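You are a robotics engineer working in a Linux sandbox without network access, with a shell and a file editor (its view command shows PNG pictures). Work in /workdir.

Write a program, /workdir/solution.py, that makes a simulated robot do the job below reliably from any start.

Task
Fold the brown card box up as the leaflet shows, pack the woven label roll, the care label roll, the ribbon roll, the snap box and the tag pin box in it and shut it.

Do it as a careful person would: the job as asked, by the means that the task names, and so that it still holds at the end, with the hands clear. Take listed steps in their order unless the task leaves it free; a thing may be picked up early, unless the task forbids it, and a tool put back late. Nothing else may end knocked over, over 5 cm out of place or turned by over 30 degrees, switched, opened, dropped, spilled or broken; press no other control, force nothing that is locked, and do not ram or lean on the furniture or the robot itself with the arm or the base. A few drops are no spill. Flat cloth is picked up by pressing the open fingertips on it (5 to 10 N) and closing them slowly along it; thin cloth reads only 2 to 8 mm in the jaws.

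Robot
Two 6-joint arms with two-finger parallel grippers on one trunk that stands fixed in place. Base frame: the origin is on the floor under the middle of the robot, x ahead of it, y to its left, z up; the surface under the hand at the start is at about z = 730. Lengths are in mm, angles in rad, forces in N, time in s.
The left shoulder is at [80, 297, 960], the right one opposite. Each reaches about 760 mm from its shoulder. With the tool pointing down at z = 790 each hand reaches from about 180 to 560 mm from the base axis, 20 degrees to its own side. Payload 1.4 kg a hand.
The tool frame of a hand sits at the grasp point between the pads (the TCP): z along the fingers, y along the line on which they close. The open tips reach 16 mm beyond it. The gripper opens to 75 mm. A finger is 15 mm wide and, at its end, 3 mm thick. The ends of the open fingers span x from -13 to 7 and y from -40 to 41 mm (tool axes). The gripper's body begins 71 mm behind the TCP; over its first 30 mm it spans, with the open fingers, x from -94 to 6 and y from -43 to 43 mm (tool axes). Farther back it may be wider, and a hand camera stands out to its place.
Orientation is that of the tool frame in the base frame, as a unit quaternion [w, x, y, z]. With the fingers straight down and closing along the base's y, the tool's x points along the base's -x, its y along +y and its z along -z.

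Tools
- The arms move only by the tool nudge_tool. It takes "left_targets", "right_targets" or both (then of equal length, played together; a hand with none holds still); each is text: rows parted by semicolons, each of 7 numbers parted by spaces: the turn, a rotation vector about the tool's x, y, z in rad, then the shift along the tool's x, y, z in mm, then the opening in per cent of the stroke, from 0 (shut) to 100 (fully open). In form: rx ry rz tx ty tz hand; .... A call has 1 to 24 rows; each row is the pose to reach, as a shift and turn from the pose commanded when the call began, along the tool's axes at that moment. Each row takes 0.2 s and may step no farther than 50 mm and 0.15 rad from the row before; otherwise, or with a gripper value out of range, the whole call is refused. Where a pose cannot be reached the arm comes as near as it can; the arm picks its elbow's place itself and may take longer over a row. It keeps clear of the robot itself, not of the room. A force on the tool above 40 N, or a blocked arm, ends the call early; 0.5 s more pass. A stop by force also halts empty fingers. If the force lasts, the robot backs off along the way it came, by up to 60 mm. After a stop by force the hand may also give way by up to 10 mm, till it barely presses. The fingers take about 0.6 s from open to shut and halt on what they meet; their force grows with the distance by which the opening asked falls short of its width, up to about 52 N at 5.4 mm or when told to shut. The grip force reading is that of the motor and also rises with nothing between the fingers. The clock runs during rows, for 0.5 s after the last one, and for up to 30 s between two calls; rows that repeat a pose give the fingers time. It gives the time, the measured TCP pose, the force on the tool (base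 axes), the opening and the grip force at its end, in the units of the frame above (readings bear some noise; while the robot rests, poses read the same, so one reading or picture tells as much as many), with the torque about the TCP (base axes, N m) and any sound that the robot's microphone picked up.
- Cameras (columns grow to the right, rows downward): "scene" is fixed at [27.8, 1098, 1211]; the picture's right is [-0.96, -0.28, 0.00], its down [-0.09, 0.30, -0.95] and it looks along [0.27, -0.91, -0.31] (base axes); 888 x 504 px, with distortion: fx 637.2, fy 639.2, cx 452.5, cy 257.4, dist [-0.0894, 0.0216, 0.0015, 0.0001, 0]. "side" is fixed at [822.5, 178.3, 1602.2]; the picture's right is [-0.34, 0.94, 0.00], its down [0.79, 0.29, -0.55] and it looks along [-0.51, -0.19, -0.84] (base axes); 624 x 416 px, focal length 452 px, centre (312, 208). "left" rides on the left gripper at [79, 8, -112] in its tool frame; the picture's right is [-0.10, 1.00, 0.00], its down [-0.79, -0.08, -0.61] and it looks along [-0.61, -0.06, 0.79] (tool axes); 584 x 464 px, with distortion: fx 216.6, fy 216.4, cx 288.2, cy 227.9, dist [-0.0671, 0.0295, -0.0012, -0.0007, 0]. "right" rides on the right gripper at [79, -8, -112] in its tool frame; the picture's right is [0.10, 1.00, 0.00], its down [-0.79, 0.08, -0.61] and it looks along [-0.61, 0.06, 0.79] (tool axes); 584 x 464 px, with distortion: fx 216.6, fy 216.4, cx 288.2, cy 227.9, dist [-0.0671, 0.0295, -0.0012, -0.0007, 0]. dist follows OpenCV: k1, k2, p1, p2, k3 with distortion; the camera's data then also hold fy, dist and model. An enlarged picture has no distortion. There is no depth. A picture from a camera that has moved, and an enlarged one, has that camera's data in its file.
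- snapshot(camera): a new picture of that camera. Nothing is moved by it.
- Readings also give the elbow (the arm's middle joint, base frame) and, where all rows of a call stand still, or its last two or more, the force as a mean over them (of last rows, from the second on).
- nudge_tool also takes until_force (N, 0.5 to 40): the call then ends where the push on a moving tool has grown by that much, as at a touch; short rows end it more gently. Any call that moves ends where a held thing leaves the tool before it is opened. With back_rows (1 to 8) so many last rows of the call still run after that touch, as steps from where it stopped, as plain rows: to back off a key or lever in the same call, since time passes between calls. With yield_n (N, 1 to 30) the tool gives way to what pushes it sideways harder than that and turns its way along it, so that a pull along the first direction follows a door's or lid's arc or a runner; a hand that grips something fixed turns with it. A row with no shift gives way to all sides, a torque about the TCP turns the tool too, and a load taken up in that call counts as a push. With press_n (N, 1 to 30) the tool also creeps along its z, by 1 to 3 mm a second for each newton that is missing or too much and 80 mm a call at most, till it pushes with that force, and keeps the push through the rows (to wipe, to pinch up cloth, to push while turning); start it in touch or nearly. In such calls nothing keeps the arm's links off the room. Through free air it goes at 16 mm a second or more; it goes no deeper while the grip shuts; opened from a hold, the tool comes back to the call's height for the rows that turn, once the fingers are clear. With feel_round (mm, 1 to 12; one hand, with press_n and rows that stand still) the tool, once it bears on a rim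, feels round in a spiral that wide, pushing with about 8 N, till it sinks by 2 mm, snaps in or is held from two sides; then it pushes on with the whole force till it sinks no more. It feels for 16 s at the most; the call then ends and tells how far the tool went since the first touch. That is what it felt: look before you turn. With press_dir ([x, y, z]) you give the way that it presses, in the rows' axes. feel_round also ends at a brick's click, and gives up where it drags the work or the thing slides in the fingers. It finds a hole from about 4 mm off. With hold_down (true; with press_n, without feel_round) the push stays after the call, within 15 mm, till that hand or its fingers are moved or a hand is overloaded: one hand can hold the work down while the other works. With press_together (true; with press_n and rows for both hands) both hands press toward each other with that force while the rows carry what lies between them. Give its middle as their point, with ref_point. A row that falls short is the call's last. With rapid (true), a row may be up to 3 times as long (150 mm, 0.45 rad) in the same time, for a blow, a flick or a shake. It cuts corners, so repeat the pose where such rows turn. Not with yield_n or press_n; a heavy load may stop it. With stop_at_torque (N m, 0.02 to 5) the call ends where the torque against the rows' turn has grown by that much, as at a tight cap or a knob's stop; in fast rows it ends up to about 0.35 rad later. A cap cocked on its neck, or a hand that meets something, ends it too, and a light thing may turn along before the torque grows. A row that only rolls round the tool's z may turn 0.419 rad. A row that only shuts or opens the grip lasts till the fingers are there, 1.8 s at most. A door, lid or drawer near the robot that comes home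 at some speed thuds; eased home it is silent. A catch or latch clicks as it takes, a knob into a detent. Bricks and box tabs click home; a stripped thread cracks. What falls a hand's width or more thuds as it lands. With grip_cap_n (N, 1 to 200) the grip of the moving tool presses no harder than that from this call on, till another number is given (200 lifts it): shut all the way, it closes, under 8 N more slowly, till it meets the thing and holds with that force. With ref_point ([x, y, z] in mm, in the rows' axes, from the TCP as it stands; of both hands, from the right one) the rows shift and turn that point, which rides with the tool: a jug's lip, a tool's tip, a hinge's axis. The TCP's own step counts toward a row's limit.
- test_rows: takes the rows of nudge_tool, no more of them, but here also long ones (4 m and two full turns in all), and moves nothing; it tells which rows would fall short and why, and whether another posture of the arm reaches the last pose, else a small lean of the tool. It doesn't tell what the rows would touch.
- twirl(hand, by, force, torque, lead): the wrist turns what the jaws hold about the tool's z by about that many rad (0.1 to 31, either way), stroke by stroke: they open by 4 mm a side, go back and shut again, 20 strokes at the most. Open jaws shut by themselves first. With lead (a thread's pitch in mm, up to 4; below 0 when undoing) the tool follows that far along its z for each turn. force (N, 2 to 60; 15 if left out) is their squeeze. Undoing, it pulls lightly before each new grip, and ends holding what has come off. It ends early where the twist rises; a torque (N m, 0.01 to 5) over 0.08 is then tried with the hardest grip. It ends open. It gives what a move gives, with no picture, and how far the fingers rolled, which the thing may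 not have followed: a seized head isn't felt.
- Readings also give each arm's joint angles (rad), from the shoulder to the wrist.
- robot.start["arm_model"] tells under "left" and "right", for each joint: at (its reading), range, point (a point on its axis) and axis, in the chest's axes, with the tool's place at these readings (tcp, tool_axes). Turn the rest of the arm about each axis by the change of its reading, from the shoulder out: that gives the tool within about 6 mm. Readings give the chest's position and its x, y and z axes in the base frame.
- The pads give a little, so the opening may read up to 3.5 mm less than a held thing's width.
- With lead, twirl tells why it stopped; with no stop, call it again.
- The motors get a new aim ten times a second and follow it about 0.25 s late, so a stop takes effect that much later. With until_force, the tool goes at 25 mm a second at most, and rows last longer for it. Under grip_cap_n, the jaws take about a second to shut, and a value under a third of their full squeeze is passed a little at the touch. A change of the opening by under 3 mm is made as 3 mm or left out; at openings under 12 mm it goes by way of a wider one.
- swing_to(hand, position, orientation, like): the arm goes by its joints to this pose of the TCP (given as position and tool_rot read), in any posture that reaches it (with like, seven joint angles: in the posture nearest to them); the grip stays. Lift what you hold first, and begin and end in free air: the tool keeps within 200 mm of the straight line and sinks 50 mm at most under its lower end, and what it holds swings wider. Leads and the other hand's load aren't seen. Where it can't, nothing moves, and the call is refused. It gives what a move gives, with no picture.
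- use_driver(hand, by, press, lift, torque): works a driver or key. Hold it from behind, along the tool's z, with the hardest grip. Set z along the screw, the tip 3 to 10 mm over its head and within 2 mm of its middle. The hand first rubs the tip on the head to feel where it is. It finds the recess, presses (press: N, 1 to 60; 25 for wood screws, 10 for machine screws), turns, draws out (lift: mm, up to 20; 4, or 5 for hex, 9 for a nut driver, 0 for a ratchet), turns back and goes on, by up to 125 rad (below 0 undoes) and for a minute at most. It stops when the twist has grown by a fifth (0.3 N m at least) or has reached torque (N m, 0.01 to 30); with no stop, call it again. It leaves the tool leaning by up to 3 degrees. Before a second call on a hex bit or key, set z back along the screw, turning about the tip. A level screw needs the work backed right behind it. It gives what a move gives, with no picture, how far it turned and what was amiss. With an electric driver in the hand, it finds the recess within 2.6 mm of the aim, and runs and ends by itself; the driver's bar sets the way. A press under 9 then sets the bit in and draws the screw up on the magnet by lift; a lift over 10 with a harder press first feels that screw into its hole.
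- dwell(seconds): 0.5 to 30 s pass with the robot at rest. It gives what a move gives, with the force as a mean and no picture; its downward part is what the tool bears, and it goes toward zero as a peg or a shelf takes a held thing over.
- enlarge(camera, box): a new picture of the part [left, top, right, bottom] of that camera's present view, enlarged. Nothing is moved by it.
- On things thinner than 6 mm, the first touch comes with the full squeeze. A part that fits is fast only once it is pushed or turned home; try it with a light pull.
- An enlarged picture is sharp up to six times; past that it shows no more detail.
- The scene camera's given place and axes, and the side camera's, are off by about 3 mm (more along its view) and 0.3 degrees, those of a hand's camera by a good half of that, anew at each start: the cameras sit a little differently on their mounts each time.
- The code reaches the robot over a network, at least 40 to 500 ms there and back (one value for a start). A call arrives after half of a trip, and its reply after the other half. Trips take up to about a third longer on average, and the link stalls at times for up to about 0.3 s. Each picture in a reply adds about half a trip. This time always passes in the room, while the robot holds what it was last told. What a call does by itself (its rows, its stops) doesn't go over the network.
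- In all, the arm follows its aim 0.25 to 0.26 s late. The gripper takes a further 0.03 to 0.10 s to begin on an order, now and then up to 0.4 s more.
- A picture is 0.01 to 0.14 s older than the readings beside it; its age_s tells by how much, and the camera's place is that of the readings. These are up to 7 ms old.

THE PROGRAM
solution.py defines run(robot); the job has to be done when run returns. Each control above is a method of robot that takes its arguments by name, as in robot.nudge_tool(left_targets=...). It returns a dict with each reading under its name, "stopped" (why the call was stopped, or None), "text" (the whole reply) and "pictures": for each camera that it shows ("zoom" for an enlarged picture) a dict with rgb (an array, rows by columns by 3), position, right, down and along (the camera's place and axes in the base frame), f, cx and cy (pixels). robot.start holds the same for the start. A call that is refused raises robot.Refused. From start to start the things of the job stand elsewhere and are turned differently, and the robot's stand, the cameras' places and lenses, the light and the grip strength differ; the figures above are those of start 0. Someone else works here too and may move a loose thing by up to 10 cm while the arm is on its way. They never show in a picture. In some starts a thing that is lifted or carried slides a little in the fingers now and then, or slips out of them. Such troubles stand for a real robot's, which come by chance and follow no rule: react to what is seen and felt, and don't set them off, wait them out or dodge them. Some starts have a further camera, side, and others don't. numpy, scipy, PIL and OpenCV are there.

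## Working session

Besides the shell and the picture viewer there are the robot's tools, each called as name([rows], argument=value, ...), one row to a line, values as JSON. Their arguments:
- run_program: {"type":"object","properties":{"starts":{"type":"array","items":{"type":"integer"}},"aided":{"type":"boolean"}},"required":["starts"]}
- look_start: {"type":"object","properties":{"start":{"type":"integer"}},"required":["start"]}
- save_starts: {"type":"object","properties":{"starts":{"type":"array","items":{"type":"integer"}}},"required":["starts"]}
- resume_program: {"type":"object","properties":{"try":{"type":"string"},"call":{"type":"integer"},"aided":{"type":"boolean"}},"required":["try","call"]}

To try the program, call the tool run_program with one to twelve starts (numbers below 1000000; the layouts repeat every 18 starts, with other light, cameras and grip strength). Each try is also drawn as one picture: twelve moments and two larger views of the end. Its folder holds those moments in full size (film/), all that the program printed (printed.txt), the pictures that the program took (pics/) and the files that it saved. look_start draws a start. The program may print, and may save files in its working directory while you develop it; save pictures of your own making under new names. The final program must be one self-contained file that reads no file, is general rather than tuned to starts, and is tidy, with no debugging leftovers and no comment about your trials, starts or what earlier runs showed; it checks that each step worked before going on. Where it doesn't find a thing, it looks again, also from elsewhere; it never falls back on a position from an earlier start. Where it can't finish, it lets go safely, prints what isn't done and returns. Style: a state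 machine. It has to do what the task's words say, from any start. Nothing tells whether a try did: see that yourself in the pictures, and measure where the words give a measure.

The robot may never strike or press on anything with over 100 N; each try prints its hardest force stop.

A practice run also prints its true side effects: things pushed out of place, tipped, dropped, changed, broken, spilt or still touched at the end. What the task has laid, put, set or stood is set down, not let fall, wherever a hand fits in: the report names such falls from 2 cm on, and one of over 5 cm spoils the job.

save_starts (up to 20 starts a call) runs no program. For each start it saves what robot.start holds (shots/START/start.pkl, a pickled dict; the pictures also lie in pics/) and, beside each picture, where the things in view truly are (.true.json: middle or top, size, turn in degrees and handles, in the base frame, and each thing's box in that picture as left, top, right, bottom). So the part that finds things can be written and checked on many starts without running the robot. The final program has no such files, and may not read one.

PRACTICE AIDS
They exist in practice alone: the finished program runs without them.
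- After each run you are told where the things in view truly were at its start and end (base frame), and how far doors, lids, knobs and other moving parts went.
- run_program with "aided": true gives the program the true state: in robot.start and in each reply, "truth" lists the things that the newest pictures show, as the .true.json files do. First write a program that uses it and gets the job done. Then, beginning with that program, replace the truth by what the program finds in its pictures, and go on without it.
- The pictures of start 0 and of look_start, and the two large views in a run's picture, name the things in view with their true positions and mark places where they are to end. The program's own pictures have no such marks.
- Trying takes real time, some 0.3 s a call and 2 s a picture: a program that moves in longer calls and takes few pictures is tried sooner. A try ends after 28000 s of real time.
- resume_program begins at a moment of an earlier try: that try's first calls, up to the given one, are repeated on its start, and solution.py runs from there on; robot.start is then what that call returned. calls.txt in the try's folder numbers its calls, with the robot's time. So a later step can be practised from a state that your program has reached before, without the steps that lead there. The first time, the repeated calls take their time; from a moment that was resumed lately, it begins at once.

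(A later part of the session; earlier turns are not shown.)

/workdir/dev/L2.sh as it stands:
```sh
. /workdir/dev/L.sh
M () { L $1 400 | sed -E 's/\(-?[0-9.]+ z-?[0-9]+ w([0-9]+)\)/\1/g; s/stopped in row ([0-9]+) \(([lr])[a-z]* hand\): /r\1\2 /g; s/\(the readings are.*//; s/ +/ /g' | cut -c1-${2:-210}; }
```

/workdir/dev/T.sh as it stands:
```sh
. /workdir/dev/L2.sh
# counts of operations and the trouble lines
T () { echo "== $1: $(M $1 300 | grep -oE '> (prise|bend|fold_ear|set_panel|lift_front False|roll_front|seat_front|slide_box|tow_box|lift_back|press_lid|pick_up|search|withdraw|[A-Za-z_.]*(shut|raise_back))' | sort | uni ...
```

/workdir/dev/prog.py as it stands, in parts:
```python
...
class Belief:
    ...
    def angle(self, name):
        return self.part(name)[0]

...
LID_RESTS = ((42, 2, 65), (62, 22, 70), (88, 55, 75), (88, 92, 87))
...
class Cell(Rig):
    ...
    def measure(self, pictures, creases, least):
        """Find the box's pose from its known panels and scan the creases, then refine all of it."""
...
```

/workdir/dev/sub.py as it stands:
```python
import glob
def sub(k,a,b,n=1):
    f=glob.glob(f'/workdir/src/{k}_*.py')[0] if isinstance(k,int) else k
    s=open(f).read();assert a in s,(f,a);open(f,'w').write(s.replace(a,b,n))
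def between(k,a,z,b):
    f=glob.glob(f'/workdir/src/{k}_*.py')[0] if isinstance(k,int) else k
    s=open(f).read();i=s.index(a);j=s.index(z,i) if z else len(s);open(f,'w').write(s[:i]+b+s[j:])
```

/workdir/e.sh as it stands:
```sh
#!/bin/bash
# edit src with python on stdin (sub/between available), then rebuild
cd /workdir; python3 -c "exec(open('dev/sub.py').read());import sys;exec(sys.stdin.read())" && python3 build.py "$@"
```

```bash
cd /workdir; cut -c1-260 runs/151_start202/printed.txt | head -30; python3 build.py dev calls=1500
```

```text
[673]
  @681  0.94 380,78,184  back=51 lid=20/22 lw=97/78 flap=82/78
[681]
> tow_box [380.   25.    3.2] L s25 (0,0,-1,0) share 0.79
  @694  0.92 382,25,184  lw=97/78
  @698  0.86 381,24,184  back=52 lid=16/22 rw=87/90 lw=80/78 flap=84/78
> set_panel right wing 106 L s13 (13,0,1,0)
[702]
  @706  0.97 393,19,178  back=44 lid=25/22 rw=88/93 lw=77/78 flap=82/78
> set_panel left wing 106 L s17 (-13,0,-1,0)
[710]
  @714  0.92 383,-2,187  back=56 lid=8/22 rw=91/93 lw=96/89 flap=77/78
> lid True R s25 (0,0,-1,0) L s16 (0,0,-1,0) gap66 share 0.93 share 1.00
[735]
  @741  0.98 383,1,188  back=86/87 lid=95/95 lw=95 flap=96/84
  @745  1.01 383,1,188  rs=91 ls=91 flap=96/84
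DONE 746 1452.7
                                                                                                                                                                                                                                                                    
3614 lines; long: []
```

```bash
cd /workdir; ./e.sh dev calls=1500 <<'EOF'
sub(8,"self.belief.angle(name)<89)","self.belief.angle(name)<85)")
EOF
. dev/T.sh; T runs/148_start202 170
```

```text
3614 lines; long: []
== runs/148_start202: bend5 fold_ear5 lift_back1 lift_front1 pick_up9 prise5 roll_front1 search2 seat_front1 set_panel2 slide_box4 tow_box3 withdraw3 DONE 683 1222.4
> set_down way n10 zmax34 s25 to [584 211 730] 
clear: stopped: r2l the held thing left the tool; the commanded pose is now the measured one
> pick_up (woven label roll,right,0,0)
pack: the woven label roll was missed
> pick_up (woven label roll,right,0,1.31) MISS@514 wlr
pack: the woven label roll has moved
```

run_program(starts=[112,113,114,115,116,117,118,119,120,121,122,123], aided=true)

```text
start 112: the program ran to its end; ended at 1267 s after 651 calls; force stops 0; side effects: none; picture: runs/152_start112/film.png
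truly, at the start (base frame, mm): brown card box middle [379.0, 28.0, 731.0], turned 177.0 degrees; woven label roll middle [491.0, -284.0, 739.0], turned 12.0 degrees; brown card box inside top [379.0, 26.0, 733.0], turned 177.0 degrees; care label roll middle [602.0, -163.0, 740.0], turned -83.0 degrees; ribbon roll middle [576.0, 24.0, 738.0], turned -171.0 degrees; snap box middle [693.0, 242.0, 740.0], turned 122.0 degrees; tag pin box middle [600.0, 123.0, 740.0], turned -125.0 degrees; brown card box right lid wing middle [262.0, -143.0, 731.0], turned to 0.0 degrees (shut 90.0, open 0.0); brown card box right front ear middle [264.0, 125.0, 731.0], turned to -0.0 degrees (shut 90.0, open 0.0); brown card box lid middle [371.0, -146.0, 731.0], turned to -0.0 degrees (shut 90.0, open 0.0); brown card box wall top middle [384.0, 143.0, 731.0], turned to -0.0 degrees (shut 90.0, open 0.0); brown card box inner wall middle [386.0, 168.0, 731.0], turned to 0.0 degrees (shut 90.0, open 0.0); brown card box lid flap middle [367.0, -225.0, 731.0], turned to 0.0 degrees (shut 90.0, open 0.0); brown card box front wall middle [383.0, 117.0, 731.0], turned to -0.0 degrees (shut 90.0, open 0.0); brown card box right back ear middle [256.0, -56.0, 731.0], turned to 0.0 degrees (shut 90.0, open 0.0); brown card box back wall middle [375.0, -62.0, 731.0], turned to -0.0 degrees (shut 90.0, open 0.0)
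truly, at the end (base frame, mm): brown card box middle [382.0, 28.0, 731.0], turned -175.0 degrees; woven label roll middle [326.0, -3.0, 742.0], turned 62.0 degrees; brown card box inside top [383.0, 26.0, 733.0], turned -175.0 degrees; care label roll middle [383.0, 0.0, 743.0], turned -64.0 degrees; ribbon roll middle [439.0, 8.0, 741.0], turned -151.0 degrees; snap box middle [338.0, 56.0, 743.0], turned 5.0 degrees; tag pin box middle [417.0, 56.0, 743.0], turned -176.0 degrees; small square tray middle [370.0, 410.0, 741.0], turned -90.0 degrees; spare label bundle middle [335.0, 522.0, 742.0], turned -84.0 degrees; thread reel middle [415.0, 520.0, 757.0], turned 90.0 degrees; brown card box wall top middle [377.0, 91.0, 777.0], turned to 88.3 degrees (shut 90.0, open 0.0); brown card box right front ear middle [309.0, 85.0, 754.0], turned to 89.6 degrees (shut 90.0, open 0.0); brown card box front wall middle [377.0, 95.0, 754.0], turned to 89.3 degrees (shut 90.0, open 0.0); brown card box inner wall middle [377.0, 88.0, 755.0], turned to 90.7 degrees (shut 90.0, open 0.0); brown card box lid flap middle [378.0, 83.0, 753.0], turned to 84.5 degrees (shut 90.0, open 0.0); brown card box left front ear middle [445.0, 97.0, 754.0], turned to 89.6 degrees (shut 90.0, open 0.0)
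truly, parts that move: brown card box right lid wing turns from 90 (shut) to 0 (open) degrees: 0 at the start, 0 to 172 on the way, 89.5 at the end; brown card box right front ear turns from 90 (shut) to 0 (open) degrees: -0 at the start, -78.8 to 169.5 on the way, 89.6 at the end; brown card box lid turns from 90 (shut) to 0 (open) degrees: -0 at the start, -0.4 to 95.1 on the way, 95.1 at the end; brown card box wall top turns from 90 (shut) to 0 (open) degrees: -0 at the start, -0.1 to 98.7 on the way, 88.3 at the end; brown card box inner wall turns from 90 (shut) to 0 (open) degrees: 0 at the start, -0.3 to 102.3 on the way, 90.7 at the end; brown card box lid flap turns from 90 (shut) to 0 (open) degrees: 0 at the start, 0 to 133.9 on the way, 84.5 at the end; brown card box front wall turns from 90 (shut) to 0 (open) degrees: -0 at the start, -0.1 to 90.8 on the way, 89.3 at the end; brown card box right back ear turns from 90 (shut) to 0 (open) degrees: 0 at the start, -78.9 to 167.4 on the way, 90 at the end

start 113: the program ran to its end; ended at 1543 s after 582 calls; force stops 0; side effects: trims box inner is still touched; picture: runs/152_start113/film.png
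truly, at the start (base frame, mm): brown card box middle [327.0, 156.0, 731.0], turned 165.0 degrees; woven label roll middle [448.0, -174.0, 739.0], turned -93.0 degrees; brown card box inside top [327.0, 154.0, 733.0], turned 165.0 degrees; care label roll middle [504.0, -13.0, 740.0], turned 75.0 degrees; ribbon roll middle [549.0, 77.0, 738.0], turned 100.0 degrees; snap box middle [524.0, 168.0, 740.0], turned 53.0 degrees; tag pin box middle [537.0, 280.0, 740.0], turned 174.0 degrees; brown card box lid middle [283.0, -12.0, 731.0], turned to -0.0 degrees (shut 90.0, open 0.0); brown card box lid flap middle [263.0, -89.0, 731.0], turned to 0.0 degrees (shut 90.0, open 0.0); brown card box left lid wing middle [387.0, -42.0, 731.0], turned to 0.0 degrees (shut 90.0, open 0.0); brown card box right lid wing middle [177.0, 13.0, 731.0], turned to 0.0 degrees (shut 90.0, open 0.0); brown card box back wall middle [304.0, 70.0, 731.0], turned to -0.0 degrees (shut 90.0, open 0.0); brown card box left back ear middle [420.0, 40.0, 731.0], turned to 0.0 degrees (shut 90.0, open 0.0); brown card box right back ear middle [189.0, 100.0, 731.0], turned to 0.0 degrees (shut 90.0, open 0.0); brown card box front wall middle [350.0, 242.0, 731.0], turned to -0.0 degrees (shut 90.0, open 0.0); brown card box wall top middle [356.0, 267.0, 731.0], turned to -0.0 degrees (shut 90.0, open 0.0)
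truly, at the end (base frame, mm): brown card box middle [298.0, 254.0, 847.0], turned 173.0 degrees; woven label roll middle [321.0, -361.0, 739.0], turned -94.0 degrees; brown card box inside top [298.0, 252.0, 847.0], turned 173.0 degrees; care label roll middle [384.0, -312.0, 740.0], turned 45.0 degrees; ribbon roll middle [569.0, -250.0, 738.0], turned 69.0 degrees; snap box middle [490.0, -300.0, 740.0], turned 0.0 degrees; tag pin box middle [537.0, 280.0, 740.0], turned 174.0 degrees; brown card box inner wall middle [308.0, 330.0, 947.0], turned to -1.4 degrees (shut 90.0, open 0.0); brown card box wall top middle [308.0, 330.0, 922.0], turned to 23.4 degrees (shut 90.0, open 0.0); brown card box front wall middle [307.0, 322.0, 897.0], turned to 41.6 degrees (shut 90.0, open 0.0); brown card box right front ear middle [235.0, 307.0, 896.0], turned to 91.5 degrees (shut 90.0, open 0.0); brown card box left front ear middle [396.0, 285.0, 908.0], turned to 86.7 degrees (shut 90.0, open 0.0); brown card box right side middle [200.0, 256.0, 867.0], turned to 87.7 degrees (shut 90.0, open 0.0); brown card box left side middle [410.0, 234.0, 860.0], turned to 43.1 degrees (shut 90.0, open 0.0); brown card box right back ear middle [219.0, 198.0, 840.0], turned to 94.3 degrees (shut 90.0, open 0.0); brown card box left back ear middle [385.0, 171.0, 848.0], turned to 87.8 degrees (shut 90.0, open 0.0)
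truly, parts that move: brown card box lid turns from 90 (shut) to 0 (open) degrees: -0 at the start, -0.3 to 2.3 on the way, 1 at the end; brown card box lid flap turns from 90 (shut) to 0 (open) degrees: 0 at the start, 0 to 0.3 on the way, 0.3 at the end; brown card box left lid wing turns from 90 (shut) to 0 (open) degrees: 0 at the start, 0 to 0.7 on the way, 0.6 at the end; brown card box right lid wing turns from 90 (shut) to 0 (open) degrees: 0 at the start, 0 to 0.4 on the way, 0.4 at the end; brown card box back wall turns from 90 (shut) to 0 (open) degrees: -0 at the start, -1.6 to 6.4 on the way, 1 at the end; brown card box left back ear turns from 90 (shut) to 0 (open) degrees: 0 at the start, -10.5 to 157.6 on the way, 87.8 at the end; brown card box right back ear turns from 90 (shut) to 0 (open) degrees: 0 at the start, -78.8 to 170.5 on the way, 94.3 at the end; brown card box front wall turns from 90 (shut) to 0 (open) degrees: -0 at the start, -0.1 to 92.7 on the way, 41.6 at the end

start 114: the program ran to its end; ended at 1284 s after 756 calls; force stops 0; side effects: none; picture: runs/152_start114/film.png
truly, at the start (base frame, mm): brown card box middle [326.0, 84.0, 731.0], turned 149.0 degrees; woven label roll middle [503.0, -229.0, 739.0], turned -2.0 degrees; brown card box inside top [325.0, 82.0, 733.0], turned 149.0 degrees; care label roll middle [425.0, -132.0, 740.0], turned 92.0 degrees; ribbon roll middle [532.0, -12.0, 738.0], turned 151.0 degrees; snap box middle [551.0, 72.0, 740.0], turned 71.0 degrees; tag pin box middle [546.0, 265.0, 740.0], turned -179.0 degrees; brown card box front wall middle [372.0, 160.0, 731.0], turned to -0.0 degrees (shut 90.0, open 0.0); brown card box wall top middle [385.0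, 183.0, 731.0], turned to -0.0 degrees (shut 90.0, open 0.0); brown card box left lid wing middle [330.0, -123.0, 731.0], turned to 0.0 degrees (shut 90.0, open 0.0); brown card box inner wall middle [398.0, 205.0, 731.0], turned to -0.0 degrees (shut 90.0, open 0.0); brown card box left back ear middle [383.0, -53.0, 731.0], turned to 0.0 degrees (shut 90.0, open 0.0); brown card box lid middle [238.0, -65.0, 731.0], turned to -0.0 degrees (shut 90.0, open 0.0); brown card box back wall middle [281.0, 7.0, 731.0], turned to -0.0 degrees (shut 90.0, open 0.0); brown card box left front ear middle [476.0, 102.0, 731.0], turned to -0.0 degrees (shut 90.0, open 0.0); brown card box right front ear middle [271.0, 223.0, 731.0], turned to -0.0 degrees (shut 90.0, open 0.0)
truly, at the end (base frame, mm): brown card box middle [378.0, 33.0, 731.0], turned -176.0 degrees; woven label roll middle [325.0, 5.0, 742.0], turned 17.0 degrees; brown card box inside top [378.0, 31.0, 733.0], turned -176.0 degrees; care label roll middle [377.0, 4.0, 743.0], turned -97.0 degrees; ribbon roll middle [434.0, 8.0, 741.0], turned 123.0 degrees; snap box middle [336.0, 54.0, 743.0], turned 4.0 degrees; tag pin box middle [413.0, 61.0, 743.0], turned -176.0 degrees; small square tray middle [270.0, 410.0, 741.0], turned -90.0 degrees; thread reel middle [315.0, 520.0, 757.0], turned 90.0 degrees; folded yellow t-shirt middle [475.0, 450.0, 761.0], turned -89.0 degrees; brown card box wall top middle [373.0, 96.0, 777.0], turned to 86.9 degrees (shut 90.0, open 0.0); brown card box right front ear middle [306.0, 91.0, 754.0], turned to 89.6 degrees (shut 90.0, open 0.0); folded yellow t-shirt middle [485.0, 454.0, 740.0], turned -91.0 degrees; brown card box front wall middle [373.0, 100.0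, 754.0], turned to 89.4 degrees (shut 90.0, open 0.0); brown card box inner wall middle [374.0, 93.0, 755.0], turned to 92.2 degrees (shut 90.0, open 0.0); brown card box lid flap middle [374.0, 88.0, 752.0], turned to 83.9 degrees (shut 90.0, open 0.0)
truly, parts that move: brown card box front wall turns from 90 (shut) to 0 (open) degrees: -0 at the start, -0.1 to 92.2 on the way, 89.4 at the end; brown card box wall top turns from 90 (shut) to 0 (open) degrees: -0 at the start, -0.2 to 98.9 on the way, 86.9 at the end; brown card box left lid wing turns from 90 (shut) to 0 (open) degrees: 0 at the start, 0 to 172 on the way, 95.8 at the end; brown card box inner wall turns from 90 (shut) to 0 (open) degrees: -0 at the start, -0 to 111.2 on the way, 92.2 at the end; brown card box left back ear turns from 90 (shut) to 0 (open) degrees: 0 at the start, -11.2 to 153.3 on the way, 89.4 at the end; brown card box lid turns from 90 (shut) to 0 (open) degrees: -0 at the start, -3.7 to 95.6 on the way, 95.6 at the end; brown card box back wall turns from 90 (shut) to 0 (open) degrees: -0 at the start, -1.4 to 90.6 on the way, 87.4 at the end; brown card box left front ear turns from 90 (shut) to 0 (open) degrees: -0 at the start, -26.5 to 154.8 on the way, 89.6 at the end

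start 115: the program ran to its end; ended at 1325 s after 751 calls; force stops 1, the hardest at 40 N; side effects: none; picture: runs/152_start115/film.png
truly, at the start (base frame, mm): brown card box middle [428.0, -28.0, 731.0], turned -174.0 degrees; woven label roll middle [641.0, 102.0, 739.0], turned -88.0 degrees; brown card box inside top [428.0, -30.0, 733.0], turned -174.0 degrees; care label roll middle [599.0, -294.0, 740.0], turned 52.0 degrees; ribbon roll middle [630.0, -89.0, 738.0], turned 119.0 degrees; snap box middle [524.0, 220.0, 740.0], turned 90.0 degrees; tag pin box middle [632.0, -18.0, 740.0], turned 92.0 degrees; brown card box right back ear middle [319.0, -129.0, 731.0], turned to 0.0 degrees (shut 90.0, open 0.0); brown card box right lid wing middle [338.0, -215.0, 731.0], turned to 0.0 degrees (shut 90.0, open 0.0); brown card box back wall middle [437.0, -117.0, 731.0], turned to -0.0 degrees (shut 90.0, open 0.0); brown card box lid middle [446.0, -201.0, 731.0], turned to -0.0 degrees (shut 90.0, open 0.0); brown card box right side middle [309.0, -41.0, 731.0], turned to 0.0 degrees (shut 90.0, open 0.0); brown card box lid flap middle [454.0, -280.0, 731.0], turned to 0.0 degrees (shut 90.0, open 0.0); brown card box left lid wing middle [554.0, -192.0, 731.0], turned to 0.0 degrees (shut 90.0, open 0.0); brown card box left back ear middle [555.0, -104.0, 731.0], turned to 0.0 degrees (shut 90.0, open 0.0); brown card box right front ear middle [300.0, 50.0, 731.0], turned to -0.0 degrees (shut 90.0, open 0.0)
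truly, at the end (base frame, mm): brown card box middle [377.0, 24.0, 731.0], turned -177.0 degrees; woven label roll middle [375.0, -2.0, 742.0], turned -116.0 degrees; brown card box inside top [377.0, 22.0, 733.0], turned -177.0 degrees; care label roll middle [322.0, -6.0, 743.0], turned 25.0 degrees; ribbon roll middle [438.0, -2.0, 741.0], turned 46.0 degrees; snap box middle [339.0, 50.0, 743.0], turned 4.0 degrees; tag pin box middle [411.0, 48.0, 743.0], turned -179.0 degrees; small square tray middle [370.0, 360.0, 741.0], turned -90.0 degrees; spare label bundle middle [335.0, 472.0, 742.0], turned -84.0 degrees; thread reel middle [415.0, 470.0, 757.0], turned 90.0 degrees; brown card box wall top middle [374.0, 87.0, 777.0], turned to 87.7 degrees (shut 90.0, open 0.0); brown card box right front ear middle [307.0, 84.0, 754.0], turned to 89.6 degrees (shut 90.0, open 0.0); brown card box front wall middle [374.0, 91.0, 754.0], turned to 89.4 degrees (shut 90.0, open 0.0); brown card box inner wall middle [375.0, 84.0, 755.0], turned to 91.7 degrees (shut 90.0, open 0.0); brown card box lid flap middle [375.0, 79.0, 752.0], turned to 83.6 degrees (shut 90.0, open 0.0); brown card box left front ear middle [442.0, 90.0, 754.0], turned to 89.6 degrees (shut 90.0, open 0.0)
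truly, parts that move: brown card box right back ear turns from 90 (shut) to 0 (open) degrees: 0 at the start, -78.9 to 164.5 on the way, 89.4 at the end; brown card box right lid wing turns from 90 (shut) to 0 (open) degrees: 0 at the start, 0 to 172 on the way, 89.8 at the end; brown card box back wall turns from 90 (shut) to 0 (open) degrees: -0 at the start, -1.5 to 90.6 on the way, 87.4 at the end; brown card box lid turns from 90 (shut) to 0 (open) degrees: -0 at the start, -4.7 to 95.6 on the way, 95.6 at the end; brown card box right side turns from 90 (shut) to 0 (open) degrees: 0 at the start, 0 to 161.4 on the way, 90.5 at the end; brown card box lid flap turns from 90 (shut) to 0 (open) degrees: 0 at the start, 0 to 118.3 on the way, 83.6 at the end; brown card box left lid wing turns from 90 (shut) to 0 (open) degrees: 0 at the start, 0 to 172 on the way, 96.1 at the end; brown card box left back ear turns from 90 (shut) to 0 (open) degrees: 0 at the start, -15.7 to 160.8 on the way, 89.6 at the end

start 116: the program ran to its end; ended at 1373 s after 729 calls; force stops 0; side effects: none; picture: runs/152_start116/film.png
truly, at the start (base frame, mm): brown card box middle [393.0, 201.0, 731.0], turned 152.0 degrees; woven label roll middle [548.0, -100.0, 739.0], turned -9.0 degrees; brown card box inside top [392.0, 200.0, 733.0], turned 152.0 degrees; care label roll middle [549.0, 33.0, 740.0], turned 64.0 degrees; ribbon roll middle [640.0, 119.0, 738.0], turned -74.0 degrees; snap box middle [622.0, 363.0, 740.0], turned -149.0 degrees; tag pin box middle [557.0, 140.0, 740.0], turned 65.0 degrees; brown card box lid flap middle [276.0, -23.0, 731.0], turned to 0.0 degrees (shut 90.0, open 0.0); brown card box left lid wing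 middle [408.0, -5.0, 731.0], turned to 0.0 degrees (shut 90.0, open 0.0); brown card box lid middle [313.0, 47.0, 731.0], turned to -0.0 degrees (shut 90.0, open 0.0); brown card box right side middle [287.0, 256.0, 731.0], turned to 0.0 degrees (shut 90.0, open 0.0); brown card box right front ear middle [330.0, 337.0, 731.0], turned to -0.0 degrees (shut 90.0, open 0.0); brown card box front wall middle [434.0, 280.0, 731.0], turned to -0.0 degrees (shut 90.0, open 0.0); brown card box right back ear middle [246.0, 177.0, 731.0], turned to 0.0 degrees (shut 90.0, open 0.0); brown card box wall top middle [446.0, 303.0, 731.0], turned to -0.0 degrees (shut 90.0, open 0.0); brown card box back wall middle [351.0, 122.0, 731.0], turned to -0.0 degrees (shut 90.0, open 0.0)
truly, at the end (base frame, mm): brown card box middle [377.0, 25.0, 731.0], turned -177.0 degrees; woven label roll middle [321.0, -4.0, 742.0], turned -6.0 degrees; brown card box inside top [377.0, 23.0, 733.0], turned -177.0 degrees; care label roll middle [376.0, -5.0, 743.0], turned 53.0 degrees; ribbon roll middle [436.0, 6.0, 741.0], turned -86.0 degrees; snap box middle [336.0, 51.0, 743.0], turned 4.0 degrees; tag pin box middle [411.0, 55.0, 743.0], turned 3.0 degrees; small square tray middle [320.0, 510.0, 741.0], turned -90.0 degrees; brown card box wall top middle [374.0, 88.0, 777.0], turned to 88.5 degrees (shut 90.0, open 0.0); brown card box right front ear middle [306.0, 84.0, 754.0], turned to 89.6 degrees (shut 90.0, open 0.0); brown card box front wall middle [374.0, 91.0, 754.0], turned to 89.4 degrees (shut 90.0, open 0.0); brown card box inner wall middle [374.0, 84.0, 755.0], turned to 90.7 degrees (shut 90.0, open 0.0); brown card box lid flap middle [374.0, 80.0, 752.0],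 turned to 83.9 degrees (shut 90.0, open 0.0); brown card box left front ear middle [442.0, 92.0, 754.0], turned to 89.6 degrees (shut 90.0, open 0.0); brown card box right back ear middle [310.0, -43.0, 754.0], turned to 89.9 degrees (shut 90.0, open 0.0); thread reel middle [365.0, 620.0, 757.0], turned 90.0 degrees
truly, parts that move: brown card box lid flap turns from 90 (shut) to 0 (open) degrees: 0 at the start, 0 to 113.7 on the way, 83.9 at the end; brown card box left lid wing turns from 90 (shut) to 0 (open) degrees: 0 at the start, 0 to 172 on the way, 96.1 at the end; brown card box lid turns from 90 (shut) to 0 (open) degrees: -0 at the start, -3.2 to 95.5 on the way, 95.5 at the end; brown card box right side turns from 90 (shut) to 0 (open) degrees: 0 at the start, 0 to 147.9 on the way, 89.4 at the end; brown card box right front ear turns from 90 (shut) to 0 (open) degrees: -0 at the start, -24 to 160.4 on the way, 89.6 at the end; brown card box front wall turns from 90 (shut) to 0 (open) degrees: -0 at the start, -0.1 to 91.4 on the way, 89.4 at the end; brown card box right back ear turns from 90 (shut) to 0 (open) degrees: 0 at the start, -24.1 to 171.5 on the way, 89.9 at the end; brown card box wall top turns from 90 (shut) to 0 (open) degrees: -0 at the start, -0.1 to 99 on the way, 88.5 at the end

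start 117: the program ran to its end; ended at 1423 s after 656 calls; force stops 0; side effects: none; picture: runs/152_start117/film.png
truly, at the start (base frame, mm): brown card box middle [417.0, 162.0, 731.0], turned 155.0 degrees; woven label roll middle [667.0, -96.0, 739.0], turned -137.0 degrees; brown card box inside top [416.0, 160.0, 733.0], turned 155.0 degrees; care label roll middle [659.0, 0.0, 740.0], turned 82.0 degrees; ribbon roll middle [518.0, -154.0, 738.0], turned 57.0 degrees; snap box middle [638.0, 89.0, 740.0], turned 14.0 degrees; tag pin box middle [667.0, 269.0, 740.0], turned 68.0 degrees; brown card box right side middle [309.0, 212.0, 731.0], turned to 0.0 degrees (shut 90.0, open 0.0); brown card box right front ear middle [348.0, 295.0, 731.0], turned to -0.0 degrees (shut 90.0, open 0.0); brown card box right back ear middle [272.0, 132.0, 731.0], turned to 0.0 degrees (shut 90.0, open 0.0); brown card box front wall middle [455.0, 242.0, 731.0], turned to -0.0 degrees (shut 90.0, open 0.0); brown card box back wall middle [379.0, 81.0, 731.0], turned to -0.0 degrees (shut 90.0, open 0.0); brown card box wall top middle [466.0, 266.0, 731.0], turned to -0.0 degrees (shut 90.0, open 0.0); brown card box inner wall middle [477.0, 289.0, 731.0], turned to 0.0 degrees (shut 90.0, open 0.0); brown card box lid flap middle [309.0, -67.0, 731.0], turned to 0.0 degrees (shut 90.0, open 0.0); brown card box right lid wing middle [244.0, 49.0, 731.0], turned to 0.0 degrees (shut 90.0, open 0.0)
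truly, at the end (base frame, mm): brown card box middle [374.0, 22.0, 731.0], turned -176.0 degrees; woven label roll middle [370.0, -7.0, 742.0], turned -117.0 degrees; brown card box inside top [374.0, 20.0, 733.0], turned -176.0 degrees; care label roll middle [431.0, 2.0, 743.0], turned 42.0 degrees; ribbon roll middle [321.0, -5.0, 741.0], turned -43.0 degrees; snap box middle [335.0, 46.0, 743.0], turned -174.0 degrees; tag pin box middle [407.0, 50.0, 743.0], turned 4.0 degrees; small square tray middle [370.0, 510.0, 741.0], turned -90.0 degrees; brown card box wall top middle [369.0, 86.0, 777.0], turned to 88.4 degrees (shut 90.0, open 0.0); brown card box right front ear middle [302.0, 80.0, 754.0], turned to 89.6 degrees (shut 90.0, open 0.0); brown card box front wall middle [369.0, 89.0, 754.0], turned to 89.3 degrees (shut 90.0, open 0.0); brown card box inner wall middle [370.0, 82.0, 755.0], turned to 90.7 degrees (shut 90.0, open 0.0); brown card box lid flap middle [370.0, 77.0, 752.0], turned to 84.1 degrees (shut 90.0, open 0.0); brown card box left front ear middle [437.0, 91.0, 754.0], turned to 89.6 degrees (shut 90.0, open 0.0); brown card box right back ear middle [309.0, -47.0, 754.0], turned to 89.5 degrees (shut 90.0, open 0.0); brown card box back wall middle [380.0, -45.0, 754.0], turned to 87.4 degrees (shut 90.0, open 0.0)
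truly, parts that move: brown card box right side turns from 90 (shut) to 0 (open) degrees: 0 at the start, 0 to 161.4 on the way, 90.4 at the end; brown card box right front ear turns from 90 (shut) to 0 (open) degrees: -0 at the start, -78.8 to 166.6 on the way, 89.6 at the end; brown card box right back ear turns from 90 (shut) to 0 (open) degrees: 0 at the start, -78.9 to 164.5 on the way, 89.5 at the end; brown card box front wall turns from 90 (shut) to 0 (open) degrees: -0 at the start, -0.2 to 90.8 on the way, 89.3 at the end; brown card box back wall turns from 90 (shut) to 0 (open) degrees: -0 at the start, -1.3 to 90.6 on the way, 87.4 at the end; brown card box wall top turns from 90 (shut) to 0 (open) degrees: -0 at the start, -0.3 to 98.9 on the way, 88.4 at the end; brown card box inner wall turns from 90 (shut) to 0 (open) degrees: 0 at the start, -0.3 to 110.6 on the way, 90.7 at the end; brown card box lid flap turns from 90 (shut) to 0 (open) degrees: 0 at the start, 0 to 129.6 on the way, 84.1 at the end

start 118: the program ran to its end; ended at 1380 s after 784 calls; force stops 0; side effects: none; picture: runs/152_start118/film.png
truly, at the start (base frame, mm): brown card box middle [418.0, -44.0, 731.0], turned 176.0 degrees; woven label roll middle [628.0, -319.0, 739.0], turned -4.0 degrees; brown card box inside top [418.0, -46.0, 733.0], turned 176.0 degrees; care label roll middle [598.0, -217.0, 740.0], turned 139.0 degrees; ribbon roll middle [644.0, 24.0, 738.0], turned -57.0 degrees; snap box middle [565.0, 168.0, 740.0], turned 119.0 degrees; tag pin box middle [660.0, 167.0, 740.0], turned 49.0 degrees; brown card box right back ear middle [293.0, -124.0, 731.0], turned to 0.0 degrees (shut 90.0, open 0.0); brown card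 box right lid wing middle [296.0, -212.0, 731.0], turned to 0.0 degrees (shut 90.0, open 0.0); brown card box back wall middle [411.0, -133.0, 731.0], turned to -0.0 degrees (shut 90.0, open 0.0); brown card box lid middle [405.0, -217.0, 731.0], turned to -0.0 degrees (shut 90.0, open 0.0); brown card box right side middle [299.0, -35.0, 731.0], turned to 0.0 degrees (shut 90.0, open 0.0); spare label bundle middle [385.0, 472.0, 742.0], turned -84.0 degrees; brown card box lid flap middle [399.0, -296.0, 731.0], turned to 0.0 degrees (shut 90.0, open 0.0); thread reel middle [465.0, 470.0, 757.0], turned 90.0 degrees; small square tray middle [420.0, 360.0, 741.0], turned -90.0 degrees
truly, at the end (base frame, mm): brown card box middle [380.0, 23.0, 731.0], turned -176.0 degrees; woven label roll middle [377.0, -5.0, 742.0], turned 114.0 degrees; brown card box inside top [380.0, 21.0, 733.0], turned -176.0 degrees; care label roll middle [438.0, -3.0, 743.0], turned 82.0 degrees; ribbon roll middle [325.0, -5.0, 741.0], turned -173.0 degrees; snap box middle [337.0, 48.0, 743.0], turned 5.0 degrees; tag pin box middle [410.0, 52.0, 743.0], turned 4.0 degrees; small square tray middle [420.0, 360.0, 741.0], turned -90.0 degrees; spare label bundle middle [385.0, 472.0, 742.0], turned -84.0 degrees; thread reel middle [465.0, 470.0, 757.0], turned 90.0 degrees; brown card box wall top middle [375.0, 86.0, 777.0], turned to 88.6 degrees (shut 90.0, open 0.0); brown card box front wall middle [375.0, 89.0, 754.0], turned to 89.3 degrees (shut 90.0, open 0.0); brown card box inner wall middle [376.0, 82.0, 755.0], turned to 90.5 degrees (shut 90.0, open 0.0); brown card box lid flap middle [376.0, 78.0, 752.0], turned to 84.1 degrees (shut 90.0, open 0.0); brown card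 box right back ear middle [314.0, -46.0, 754.0], turned to 89.5 degrees (shut 90.0, open 0.0); brown card box left front ear middle [443.0, 91.0, 754.0], turned to 89.6 degrees (shut 90.0, open 0.0)
truly, parts that move: brown card box right back ear turns from 90 (shut) to 0 (open) degrees: 0 at the start, -26.6 to 172 on the way, 89.5 at the end; brown card box right lid wing turns from 90 (shut) to 0 (open) degrees: 0 at the start, 0 to 172 on the way, 89.5 at the end; brown card box back wall turns from 90 (shut) to 0 (open) degrees: -0 at the start, -1.3 to 90.6 on the way, 87.4 at the end; brown card box lid turns from 90 (shut) to 0 (open) degrees: -0 at the start, -2.3 to 95.5 on the way, 95.5 at the end; brown card box right side turns from 90 (shut) to 0 (open) degrees: 0 at the start, 0 to 148.8 on the way, 90.3 at the end; brown card box lid flap turns from 90 (shut) to 0 (open) degrees: 0 at the start, 0 to 121.9 on the way, 84.1 at the end; brown card box inner wall turns from 90 (shut) to 0 (open) degrees: 0 at the start, -0.5 to 111.2 on the way, 90.5 at the end; brown card box wall top turns from 90 (shut) to 0 (open) degrees: -0 at the start, -0.6 to 97.9 on the way, 88.6 at the end

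start 119: the program ran to its end; ended at 1439 s after 734 calls; force stops 0; side effects: none; picture: runs/152_start119/film.png
truly, at the start (base frame, mm): brown card box middle [371.0, 12.0, 731.0], turned -30.0 degrees; woven label roll middle [589.0, -211.0, 739.0], turned 108.0 degrees; brown card box inside top [372.0, 13.0, 733.0], turned -30.0 degrees; care label roll middle [623.0, -112.0, 740.0], turned -11.0 degrees; ribbon roll middle [588.0, 33.0, 738.0], turned -110.0 degrees; snap box middle [656.0, 255.0, 740.0], turned 94.0 degrees; tag pin box middle [681.0, 132.0, 740.0], turned -29.0 degrees; thread reel middle [365.0, 520.0, 757.0], turned 90.0 degrees; spare label bundle middle [285.0, 522.0, 742.0], turned -84.0 degrees; small square tray middle [320.0, 410.0, 741.0], turned -90.0 degrees; brown card box inner wall middle [301.0, -110.0, 731.0], turned to 0.0 degrees (shut 90.0, open 0.0); brown card box wall top middle [314.0, -88.0, 731.0], turned to -0.0 degrees (shut 90.0, open 0.0); brown card box front wall middle [327.0, -66.0, 731.0], turned to -0.0 degrees (shut 90.0, open 0.0); folded yellow t-shirt middle [525.0, 451.0, 761.0], turned -89.0 degrees; brown card box right front ear middle [429.0, -127.0, 731.0], turned to -0.0 degrees (shut 90.0, open 0.0); folded yellow t-shirt middle [535.0, 455.0, 740.0], turned -91.0 degrees
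truly, at the end (base frame, mm): brown card box middle [385.0, -27.0, 731.0], turned -6.0 degrees; woven label roll middle [388.0, 0.0, 742.0], turned 137.0 degrees; brown card box inside top [385.0, -25.0, 733.0], turned -6.0 degrees; care label roll middle [330.0, 5.0, 743.0], turned 118.0 degrees; snap box middle [341.0, -49.0, 743.0], turned -4.0 degrees; tag pin box middle [418.0, -55.0, 743.0], turned 176.0 degrees; small square tray middle [320.0, 410.0, 741.0], turned -90.0 degrees; thread reel middle [365.0, 520.0, 757.0], turned 90.0 degrees; spare label bundle middle [285.0, 522.0, 742.0], turned -84.0 degrees; brown card box wall top middle [379.0, -90.0, 777.0], turned to 87.8 degrees (shut 90.0, open 0.0); brown card box left front ear middle [311.0, -83.0, 754.0], turned to 89.6 degrees (shut 90.0, open 0.0); brown card box front wall middle [378.0, -93.0, 754.0], turned to 89.4 degrees (shut 90.0, open 0.0); brown card box inner wall middle [379.0, -86.0, 755.0], turned to 91.3 degrees (shut 90.0, open 0.0); folded yellow t-shirt middle [525.0, 451.0, 761.0], turned -89.0 degrees; brown card box lid flap middle [380.0, -82.0, 753.0], turned to 84.4 degrees (shut 90.0, open 0.0); brown card box right front ear middle [446.0, -97.0, 754.0], turned to 89.6 degrees (shut 90.0, open 0.0)
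truly, parts that move: brown card box inner wall turns from 90 (shut) to 0 (open) degrees: 0 at the start, -1 to 111.1 on the way, 91.3 at the end; brown card box wall top turns from 90 (shut) to 0 (open) degrees: -0 at the start, -0.1 to 98.9 on the way, 87.8 at the end; brown card box front wall turns from 90 (shut) to 0 (open) degrees: -0 at the start, -0.2 to 90.8 on the way, 89.4 at the end; brown card box right front ear turns from 90 (shut) to 0 (open) degrees: -0 at the start, -30.7 to 154.1 on the way, 89.6 at the end; brown card box lid turns from 90 (shut) to 0 (open) degrees: -0 at the start, -0.4 to 95.2 on the way, 95.2 at the end; brown card box back wall turns from 90 (shut) to 0 (open) degrees: -0 at the start, -1.6 to 90.6 on the way, 87.4 at the end; brown card box right side turns from 90 (shut) to 0 (open) degrees: 0 at the start, 0 to 150.2 on the way, 90.4 at the end; brown card box left lid wing turns from 90 (shut) to 0 (open) degrees: 0 at the start, 0 to 172 on the way, 89.3 at the end

start 120: the program ran to its end; ended at 2899 s after 1441 calls; force stops 1, the hardest at 40 N; side effects: none; picture: runs/152_start120/film.png
truly, at the start (base frame, mm): brown card box middle [439.0, -25.0, 731.0], turned -158.0 degrees; woven label roll middle [709.0, -210.0, 739.0], turned -125.0 degrees; brown card box inside top [440.0, -27.0, 733.0], turned -158.0 degrees; care label roll middle [714.0, -290.0, 740.0], turned -98.0 degrees; ribbon roll middle [704.0, -82.0, 738.0], turned 87.0 degrees; snap box middle [688.0, 78.0, 740.0], turned -137.0 degrees; tag pin box middle [585.0, 214.0, 740.0], turned 155.0 degrees; brown card box right back ear middle [361.0, -152.0, 731.0], turned to 0.0 degrees (shut 90.0, open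 0.0); brown card box right lid wing middle [403.0, -229.0, 731.0], turned to 0.0 degrees (shut 90.0, open 0.0); spare label bundle middle [385.0, 472.0, 742.0], turned -84.0 degrees; brown card box right side middle [328.0, -70.0, 731.0], turned to 0.0 degrees (shut 90.0, open 0.0); brown card box lid middle [503.0, -186.0, 731.0], turned to -0.0 degrees (shut 90.0, open 0.0); brown card box back wall middle [472.0, -108.0, 731.0], turned to -0.0 degrees (shut 90.0, open 0.0); small square tray middle [420.0, 360.0, 741.0], turned -90.0 degrees; thread reel middle [465.0, 470.0, 757.0], turned 90.0 degrees; brown card box lid flap middle [533.0, -260.0, 731.0], turned to 0.0 degrees (shut 90.0, open 0.0)
truly, at the end (base frame, mm): brown card box middle [385.0, 20.0, 731.0], turned -179.0 degrees; woven label roll middle [386.0, -2.0, 742.0], turned -112.0 degrees; brown card box inside top [385.0, 19.0, 733.0], turned -179.0 degrees; care label roll middle [322.0, -9.0, 743.0], turned -109.0 degrees; ribbon roll middle [443.0, 9.0, 741.0], turned 40.0 degrees; snap box middle [324.0, 52.0, 743.0], turned -170.0 degrees; tag pin box middle [399.0, 59.0, 743.0], turned -179.0 degrees; small square tray middle [420.0, 360.0, 741.0], turned -90.0 degrees; spare label bundle middle [385.0, 472.0, 742.0], turned -84.0 degrees; thread reel middle [465.0, 470.0, 757.0], turned 90.0 degrees; brown card box wall top middle [383.0, 84.0, 777.0], turned to 86.9 degrees (shut 90.0, open 0.0); brown card box right front ear middle [316.0, 82.0, 754.0], turned to 89.5 degrees (shut 90.0, open 0.0); brown card box lid flap middle [384.0, 75.0, 779.0], turned to 90.4 degrees (shut 90.0, open 0.0); brown card box front wall middle [383.0, 87.0, 754.0], turned to 89.2 degrees (shut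 90.0, open 0.0); brown card box inner wall middle [384.0, 81.0, 755.0], turned to 93.9 degrees (shut 90.0, open 0.0); brown card box right back ear middle [316.0, -45.0, 754.0], turned to 89.3 degrees (shut 90.0, open 0.0)
truly, parts that move: brown card box right back ear turns from 90 (shut) to 0 (open) degrees: 0 at the start, -28.4 to 165 on the way, 89.3 at the end; brown card box right lid wing turns from 90 (shut) to 0 (open) degrees: 0 at the start, 0 to 172 on the way, 88.7 at the end; brown card box right side turns from 90 (shut) to 0 (open) degrees: 0 at the start, 0 to 149.7 on the way, 90.1 at the end; brown card box lid turns from 90 (shut) to 0 (open) degrees: -0 at the start, -5.2 to 86 on the way, 84.4 at the end; brown card box back wall turns from 90 (shut) to 0 (open) degrees: -0 at the start, -1.2 to 90.7 on the way, 86.1 at the end; brown card box lid flap turns from 90 (shut) to 0 (open) degrees: 0 at the start, 0 to 114.4 on the way, 90.4 at the end; brown card box left front ear turns from 90 (shut) to 0 (open) degrees: -0 at the start, -31 to 168.2 on the way, 107 at the end; brown card box wall top turns from 90 (shut) to 0 (open) degrees: -0 at the start, -0.2 to 99.8 on the way, 86.9 at the end

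start 121: the program ran to its end; ended at 1342 s after 746 calls; force stops 1, the hardest at 40 N; side effects: none; picture: runs/152_start121/film.png
truly, at the start (base frame, mm): brown card box middle [278.0, -134.0, 731.0], turned -155.0 degrees; woven label roll middle [571.0, -136.0, 739.0], turned 99.0 degrees; brown card box inside top [279.0, -135.0, 733.0], turned -155.0 degrees; care label roll middle [538.0, -352.0, 740.0], turned -56.0 degrees; ribbon roll middle [423.0, 27.0, 738.0], turned -85.0 degrees; snap box middle [470.0, -67.0, 740.0], turned -7.0 degrees; tag pin box middle [499.0, 50.0, 740.0], turned 158.0 degrees; thread reel middle [315.0, 470.0, 757.0], turned 90.0 degrees; folded yellow t-shirt middle [475.0, 400.0, 761.0], turned -89.0 degrees; folded yellow t-shirt middle [485.0, 404.0, 740.0], turned -91.0 degrees; brown card box back wall middle [316.0, -215.0, 731.0], turned to -0.0 degrees (shut 90.0, open 0.0); spare label bundle middle [235.0, 472.0, 742.0], turned -84.0 degrees; small square tray middle [270.0, 360.0, 741.0], turned -90.0 degrees; brown card box lid middle [352.0, -291.0, 731.0], turned to -0.0 degrees (shut 90.0, open 0.0); brown card box right back ear middle [208.0, -264.0, 731.0], turned to 0.0 degrees (shut 90.0, open 0.0); brown card box right lid wing middle [254.0, -339.0, 731.0], turned to 0.0 degrees (shut 90.0, open 0.0)
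truly, at the end (base frame, mm): brown card box middle [392.0, 28.0, 731.0], turned -175.0 degrees; woven label roll middle [393.0, 4.0, 742.0], turned 132.0 degrees; brown card box inside top [392.0, 27.0, 733.0], turned -175.0 degrees; care label roll middle [337.0, -1.0, 743.0], turned -11.0 degrees; ribbon roll middle [454.0, 6.0, 741.0], turned -126.0 degrees; snap box middle [349.0, 53.0, 743.0], turned 6.0 degrees; tag pin box middle [429.0, 57.0, 743.0], turned -174.0 degrees; small square tray middle [270.0, 360.0, 741.0], turned -90.0 degrees; thread reel middle [315.0, 470.0, 757.0], turned 90.0 degrees; folded yellow t-shirt middle [475.0, 400.0, 761.0], turned -89.0 degrees; folded yellow t-shirt middle [485.0, 404.0, 740.0], turned -91.0 degrees; brown card box wall top middle [386.0, 92.0, 777.0], turned to 88.7 degrees (shut 90.0, open 0.0); brown card box front wall middle [386.0, 95.0, 754.0], turned to 89.3 degrees (shut 90.0, open 0.0); brown card box inner wall middle [386.0, 88.0, 755.0], turned to 90.4 degrees (shut 90.0, open 0.0); brown card box lid flap middle [387.0, 83.0, 752.0], turned to 83.9 degrees (shut 90.0, open 0.0); brown card box left front ear middle [454.0, 98.0, 754.0], turned to 89.6 degrees (shut 90.0, open 0.0)
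truly, parts that move: brown card box back wall turns from 90 (shut) to 0 (open) degrees: -0 at the start, -1.1 to 90.6 on the way, 87.4 at the end; brown card box lid turns from 90 (shut) to 0 (open) degrees: -0 at the start, -0.7 to 95.7 on the way, 95.6 at the end; brown card box right back ear turns from 90 (shut) to 0 (open) degrees: 0 at the start, -26.2 to 172 on the way, 89.4 at the end; brown card box right lid wing turns from 90 (shut) to 0 (open) degrees: 0 at the start, 0 to 172 on the way, 89.5 at the end; brown card box left front ear turns from 90 (shut) to 0 (open) degrees: -0 at the start, -24.8 to 149.3 on the way, 89.6 at the end; brown card box left lid wing turns from 90 (shut) to 0 (open) degrees: 0 at the start, 0 to 172 on the way, 97.9 at the end; brown card box left side turns from 90 (shut) to 0 (open) degrees: 0 at the start, 0 to 148.1 on the way, 89.9 at the end; brown card box left back ear turns from 90 (shut) to 0 (open) degrees: 0 at the start, -10.1 to 168 on the way, 89.4 at the end

start 122: the program ran to its end; ended at 1389 s after 731 calls; force stops 0; side effects: none; picture: runs/152_start122/film.png
truly, at the start (base frame, mm): brown card box middle [438.0, 232.0, 731.0], turned 145.0 degrees; woven label roll middle [521.0, -42.0, 739.0], turned 133.0 degrees; brown card box inside top [437.0, 230.0, 733.0], turned 145.0 degrees; care label roll middle [673.0, -36.0, 740.0], turned 174.0 degrees; ribbon roll middle [642.0, 33.0, 738.0], turned -100.0 degrees; snap box middle [622.0, 107.0, 740.0], turned -33.0 degrees; tag pin box middle [628.0, 394.0, 740.0], turned -8.0 degrees; brown card box right back ear middle [290.0, 228.0, 731.0], turned to 0.0 degrees (shut 90.0, open 0.0); brown card box right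 side middle [341.0, 301.0, 731.0], turned to 0.0 degrees (shut 90.0, open 0.0); brown card box back wall middle [386.0, 159.0, 731.0], turned to -0.0 degrees (shut 90.0, open 0.0); brown card box right lid wing middle [247.0, 151.0, 731.0], turned to 0.0 degrees (shut 90.0, open 0.0); brown card box lid middle [338.0, 90.0, 731.0], turned to -0.0 degrees (shut 90.0, open 0.0); brown card box right front ear middle [394.0, 375.0, 731.0], turned to -0.0 degrees (shut 90.0, open 0.0); brown card box lid flap middle [292.0, 25.0, 731.0], turned to 0.0 degrees (shut 90.0, open 0.0); brown card box front wall middle [490.0, 304.0, 731.0], turned to -0.0 degrees (shut 90.0, open 0.0); brown card box wall top middle [505.0, 326.0, 731.0], turned to -0.0 degrees (shut 90.0, open 0.0)
truly, at the end (base frame, mm): brown card box middle [383.0, 28.0, 731.0], turned -177.0 degrees; woven label roll middle [326.0, -2.0, 742.0], turned 58.0 degrees; brown card box inside top [383.0, 27.0, 733.0], turned -177.0 degrees; care label roll middle [386.0, 0.0, 743.0], turned 162.0 degrees; ribbon roll middle [439.0, 6.0, 741.0], turned -38.0 degrees; snap box middle [341.0, 53.0, 743.0], turned 3.0 degrees; tag pin box middle [417.0, 57.0, 743.0], turned -178.0 degrees; small square tray middle [370.0, 510.0, 741.0], turned -90.0 degrees; brown card box wall top middle [379.0, 92.0, 777.0], turned to 88.8 degrees (shut 90.0, open 0.0); brown card box right front ear middle [311.0, 88.0, 754.0], turned to 89.6 degrees (shut 90.0, open 0.0); brown card box front wall middle [379.0, 95.0, 754.0], turned to 89.4 degrees (shut 90.0, open 0.0); brown card box inner wall middle [379.0, 88.0, 755.0], turned to 90.7 degrees (shut 90.0, open 0.0); brown card box lid flap middle [380.0, 83.0, 752.0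], turned to 83.5 degrees (shut 90.0, open 0.0); brown card box left front ear middle [447.0, 95.0, 754.0], turned to 89.6 degrees (shut 90.0, open 0.0); brown card box right back ear middle [316.0, -39.0, 754.0], turned to 89.5 degrees (shut 90.0, open 0.0); brown card box back wall middle [387.0, -39.0, 754.0], turned to 87.4 degrees (shut 90.0, open 0.0)
truly, parts that move: brown card box right back ear turns from 90 (shut) to 0 (open) degrees: 0 at the start, -28.5 to 165.7 on the way, 89.5 at the end; brown card box right side turns from 90 (shut) to 0 (open) degrees: 0 at the start, 0 to 149.7 on the way, 89.8 at the end; brown card box back wall turns from 90 (shut) to 0 (open) degrees: -0 at the start, -2 to 90.6 on the way, 87.4 at the end; brown card box right lid wing turns from 90 (shut) to 0 (open) degrees: 0 at the start, 0 to 172 on the way, 89.6 at the end; brown card box lid turns from 90 (shut) to 0 (open) degrees: -0 at the start, -0.5 to 95.6 on the way, 95.6 at the end; brown card box right front ear turns from 90 (shut) to 0 (open) degrees: -0 at the start, -28.3 to 163.6 on the way, 89.6 at the end; brown card box lid flap turns from 90 (shut) to 0 (open) degrees: 0 at the start, 0 to 110.9 on the way, 83.5 at the end; brown card box front wall turns from 90 (shut) to 0 (open) degrees: -0 at the start, -0.1 to 92.2 on the way, 89.4 at the end

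start 123: the program ran to its end; ended at 1426 s after 821 calls; force stops 0; side effects: none; picture: runs/152_start123/film.png
truly, at the start (base frame, mm): brown card box middle [483.0, 127.0, 731.0], turned 164.0 degrees; woven label roll middle [568.0, -239.0, 739.0], turned 81.0 degrees; brown card box inside top [482.0, 126.0, 733.0], turned 164.0 degrees; care label roll middle [622.0, -61.0, 740.0], turned 75.0 degrees; ribbon roll middle [673.0, 123.0, 738.0], turned 0.0 degrees; snap box middle [687.0, 231.0, 740.0], turned 176.0 degrees; tag pin box middle [679.0, 311.0, 740.0], turned 26.0 degrees; brown card box right front ear middle [394.0, 249.0, 731.0], turned to -0.0 degrees (shut 90.0, open 0.0); brown card box right side middle [368.0, 161.0, 731.0], turned to 0.0 degrees (shut 90.0, open 0.0); brown card box front wall middle [508.0, 213.0, 731.0], turned to -0.0 degrees (shut 90.0, open 0.0); brown card box right back ear middle [344.0, 75.0, 731.0], turned to 0.0 degrees (shut 90.0, open 0.0); brown card box wall top middle [515.0, 238.0, 731.0], turned to -0.0 degrees (shut 90.0, open 0.0); brown card box inner wall middle [522.0, 262.0, 731.0], turned to 0.0 degrees (shut 90.0, open 0.0); brown card box back wall middle [458.0, 42.0, 731.0], turned to -0.0 degrees (shut 90.0, open 0.0); small square tray middle [420.0, 460.0, 741.0], turned -90.0 degrees; brown card box right lid wing middle [329.0, -11.0, 731.0], turned to 0.0 degrees (shut 90.0, open 0.0)
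truly, at the end (base frame, mm): brown card box middle [379.0, 30.0, 731.0], turned -176.0 degrees; woven label roll middle [324.0, 0.0, 742.0], turned 71.0 degrees; brown card box inside top [379.0, 29.0, 733.0], turned -176.0 degrees; care label roll middle [383.0, 4.0, 743.0], turned 69.0 degrees; ribbon roll middle [434.0, 13.0, 741.0], turned 18.0 degrees; snap box middle [339.0, 55.0, 743.0], turned -176.0 degrees; tag pin box middle [413.0, 62.0, 743.0], turned 5.0 degrees; small square tray middle [420.0, 460.0, 741.0], turned -90.0 degrees; brown card box wall top middle [374.0, 94.0, 777.0], turned to 88.7 degrees (shut 90.0, open 0.0); brown card box right front ear middle [307.0, 88.0, 753.0], turned to 89.6 degrees (shut 90.0, open 0.0); brown card box front wall middle [374.0, 97.0, 754.0], turned to 89.4 degrees (shut 90.0, open 0.0); brown card box inner wall middle [375.0, 90.0, 755.0], turned to 90.3 degrees (shut 90.0, open 0.0); brown card box lid flap middle [375.0, 85.0, 755.0], turned to 85.2 degrees (shut 90.0, open 0.0); spare label bundle middle [385.0, 572.0, 742.0], turned -84.0 degrees; brown card box left front ear middle [442.0, 99.0, 754.0], turned to 89.6 degrees (shut 90.0, open 0.0); brown card box right back ear middle [314.0, -38.0, 753.0], turned to 89.5 degrees (shut 90.0, open 0.0)
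truly, parts that move: brown card box right front ear turns from 90 (shut) to 0 (open) degrees: -0 at the start, -78.8 to 168.1 on the way, 89.6 at the end; brown card box right side turns from 90 (shut) to 0 (open) degrees: 0 at the start, 0 to 161 on the way, 91.2 at the end; brown card box front wall turns from 90 (shut) to 0 (open) degrees: -0 at the start, -0.3 to 90.8 on the way, 89.4 at the end; brown card box right back ear turns from 90 (shut) to 0 (open) degrees: 0 at the start, -78.8 to 165 on the way, 89.5 at the end; brown card box wall top turns from 90 (shut) to 0 (open) degrees: -0 at the start, -0.8 to 99 on the way, 88.7 at the end; brown card box inner wall turns from 90 (shut) to 0 (open) degrees: 0 at the start, -0.7 to 104 on the way, 90.3 at the end; brown card box back wall turns from 90 (shut) to 0 (open) degrees: -0 at the start, -13 to 90.6 on the way, 87.3 at the end; brown card box right lid wing turns from 90 (shut) to 0 (open) degrees: 0 at the start, 0 to 172 on the way, 89.9 at the end
```

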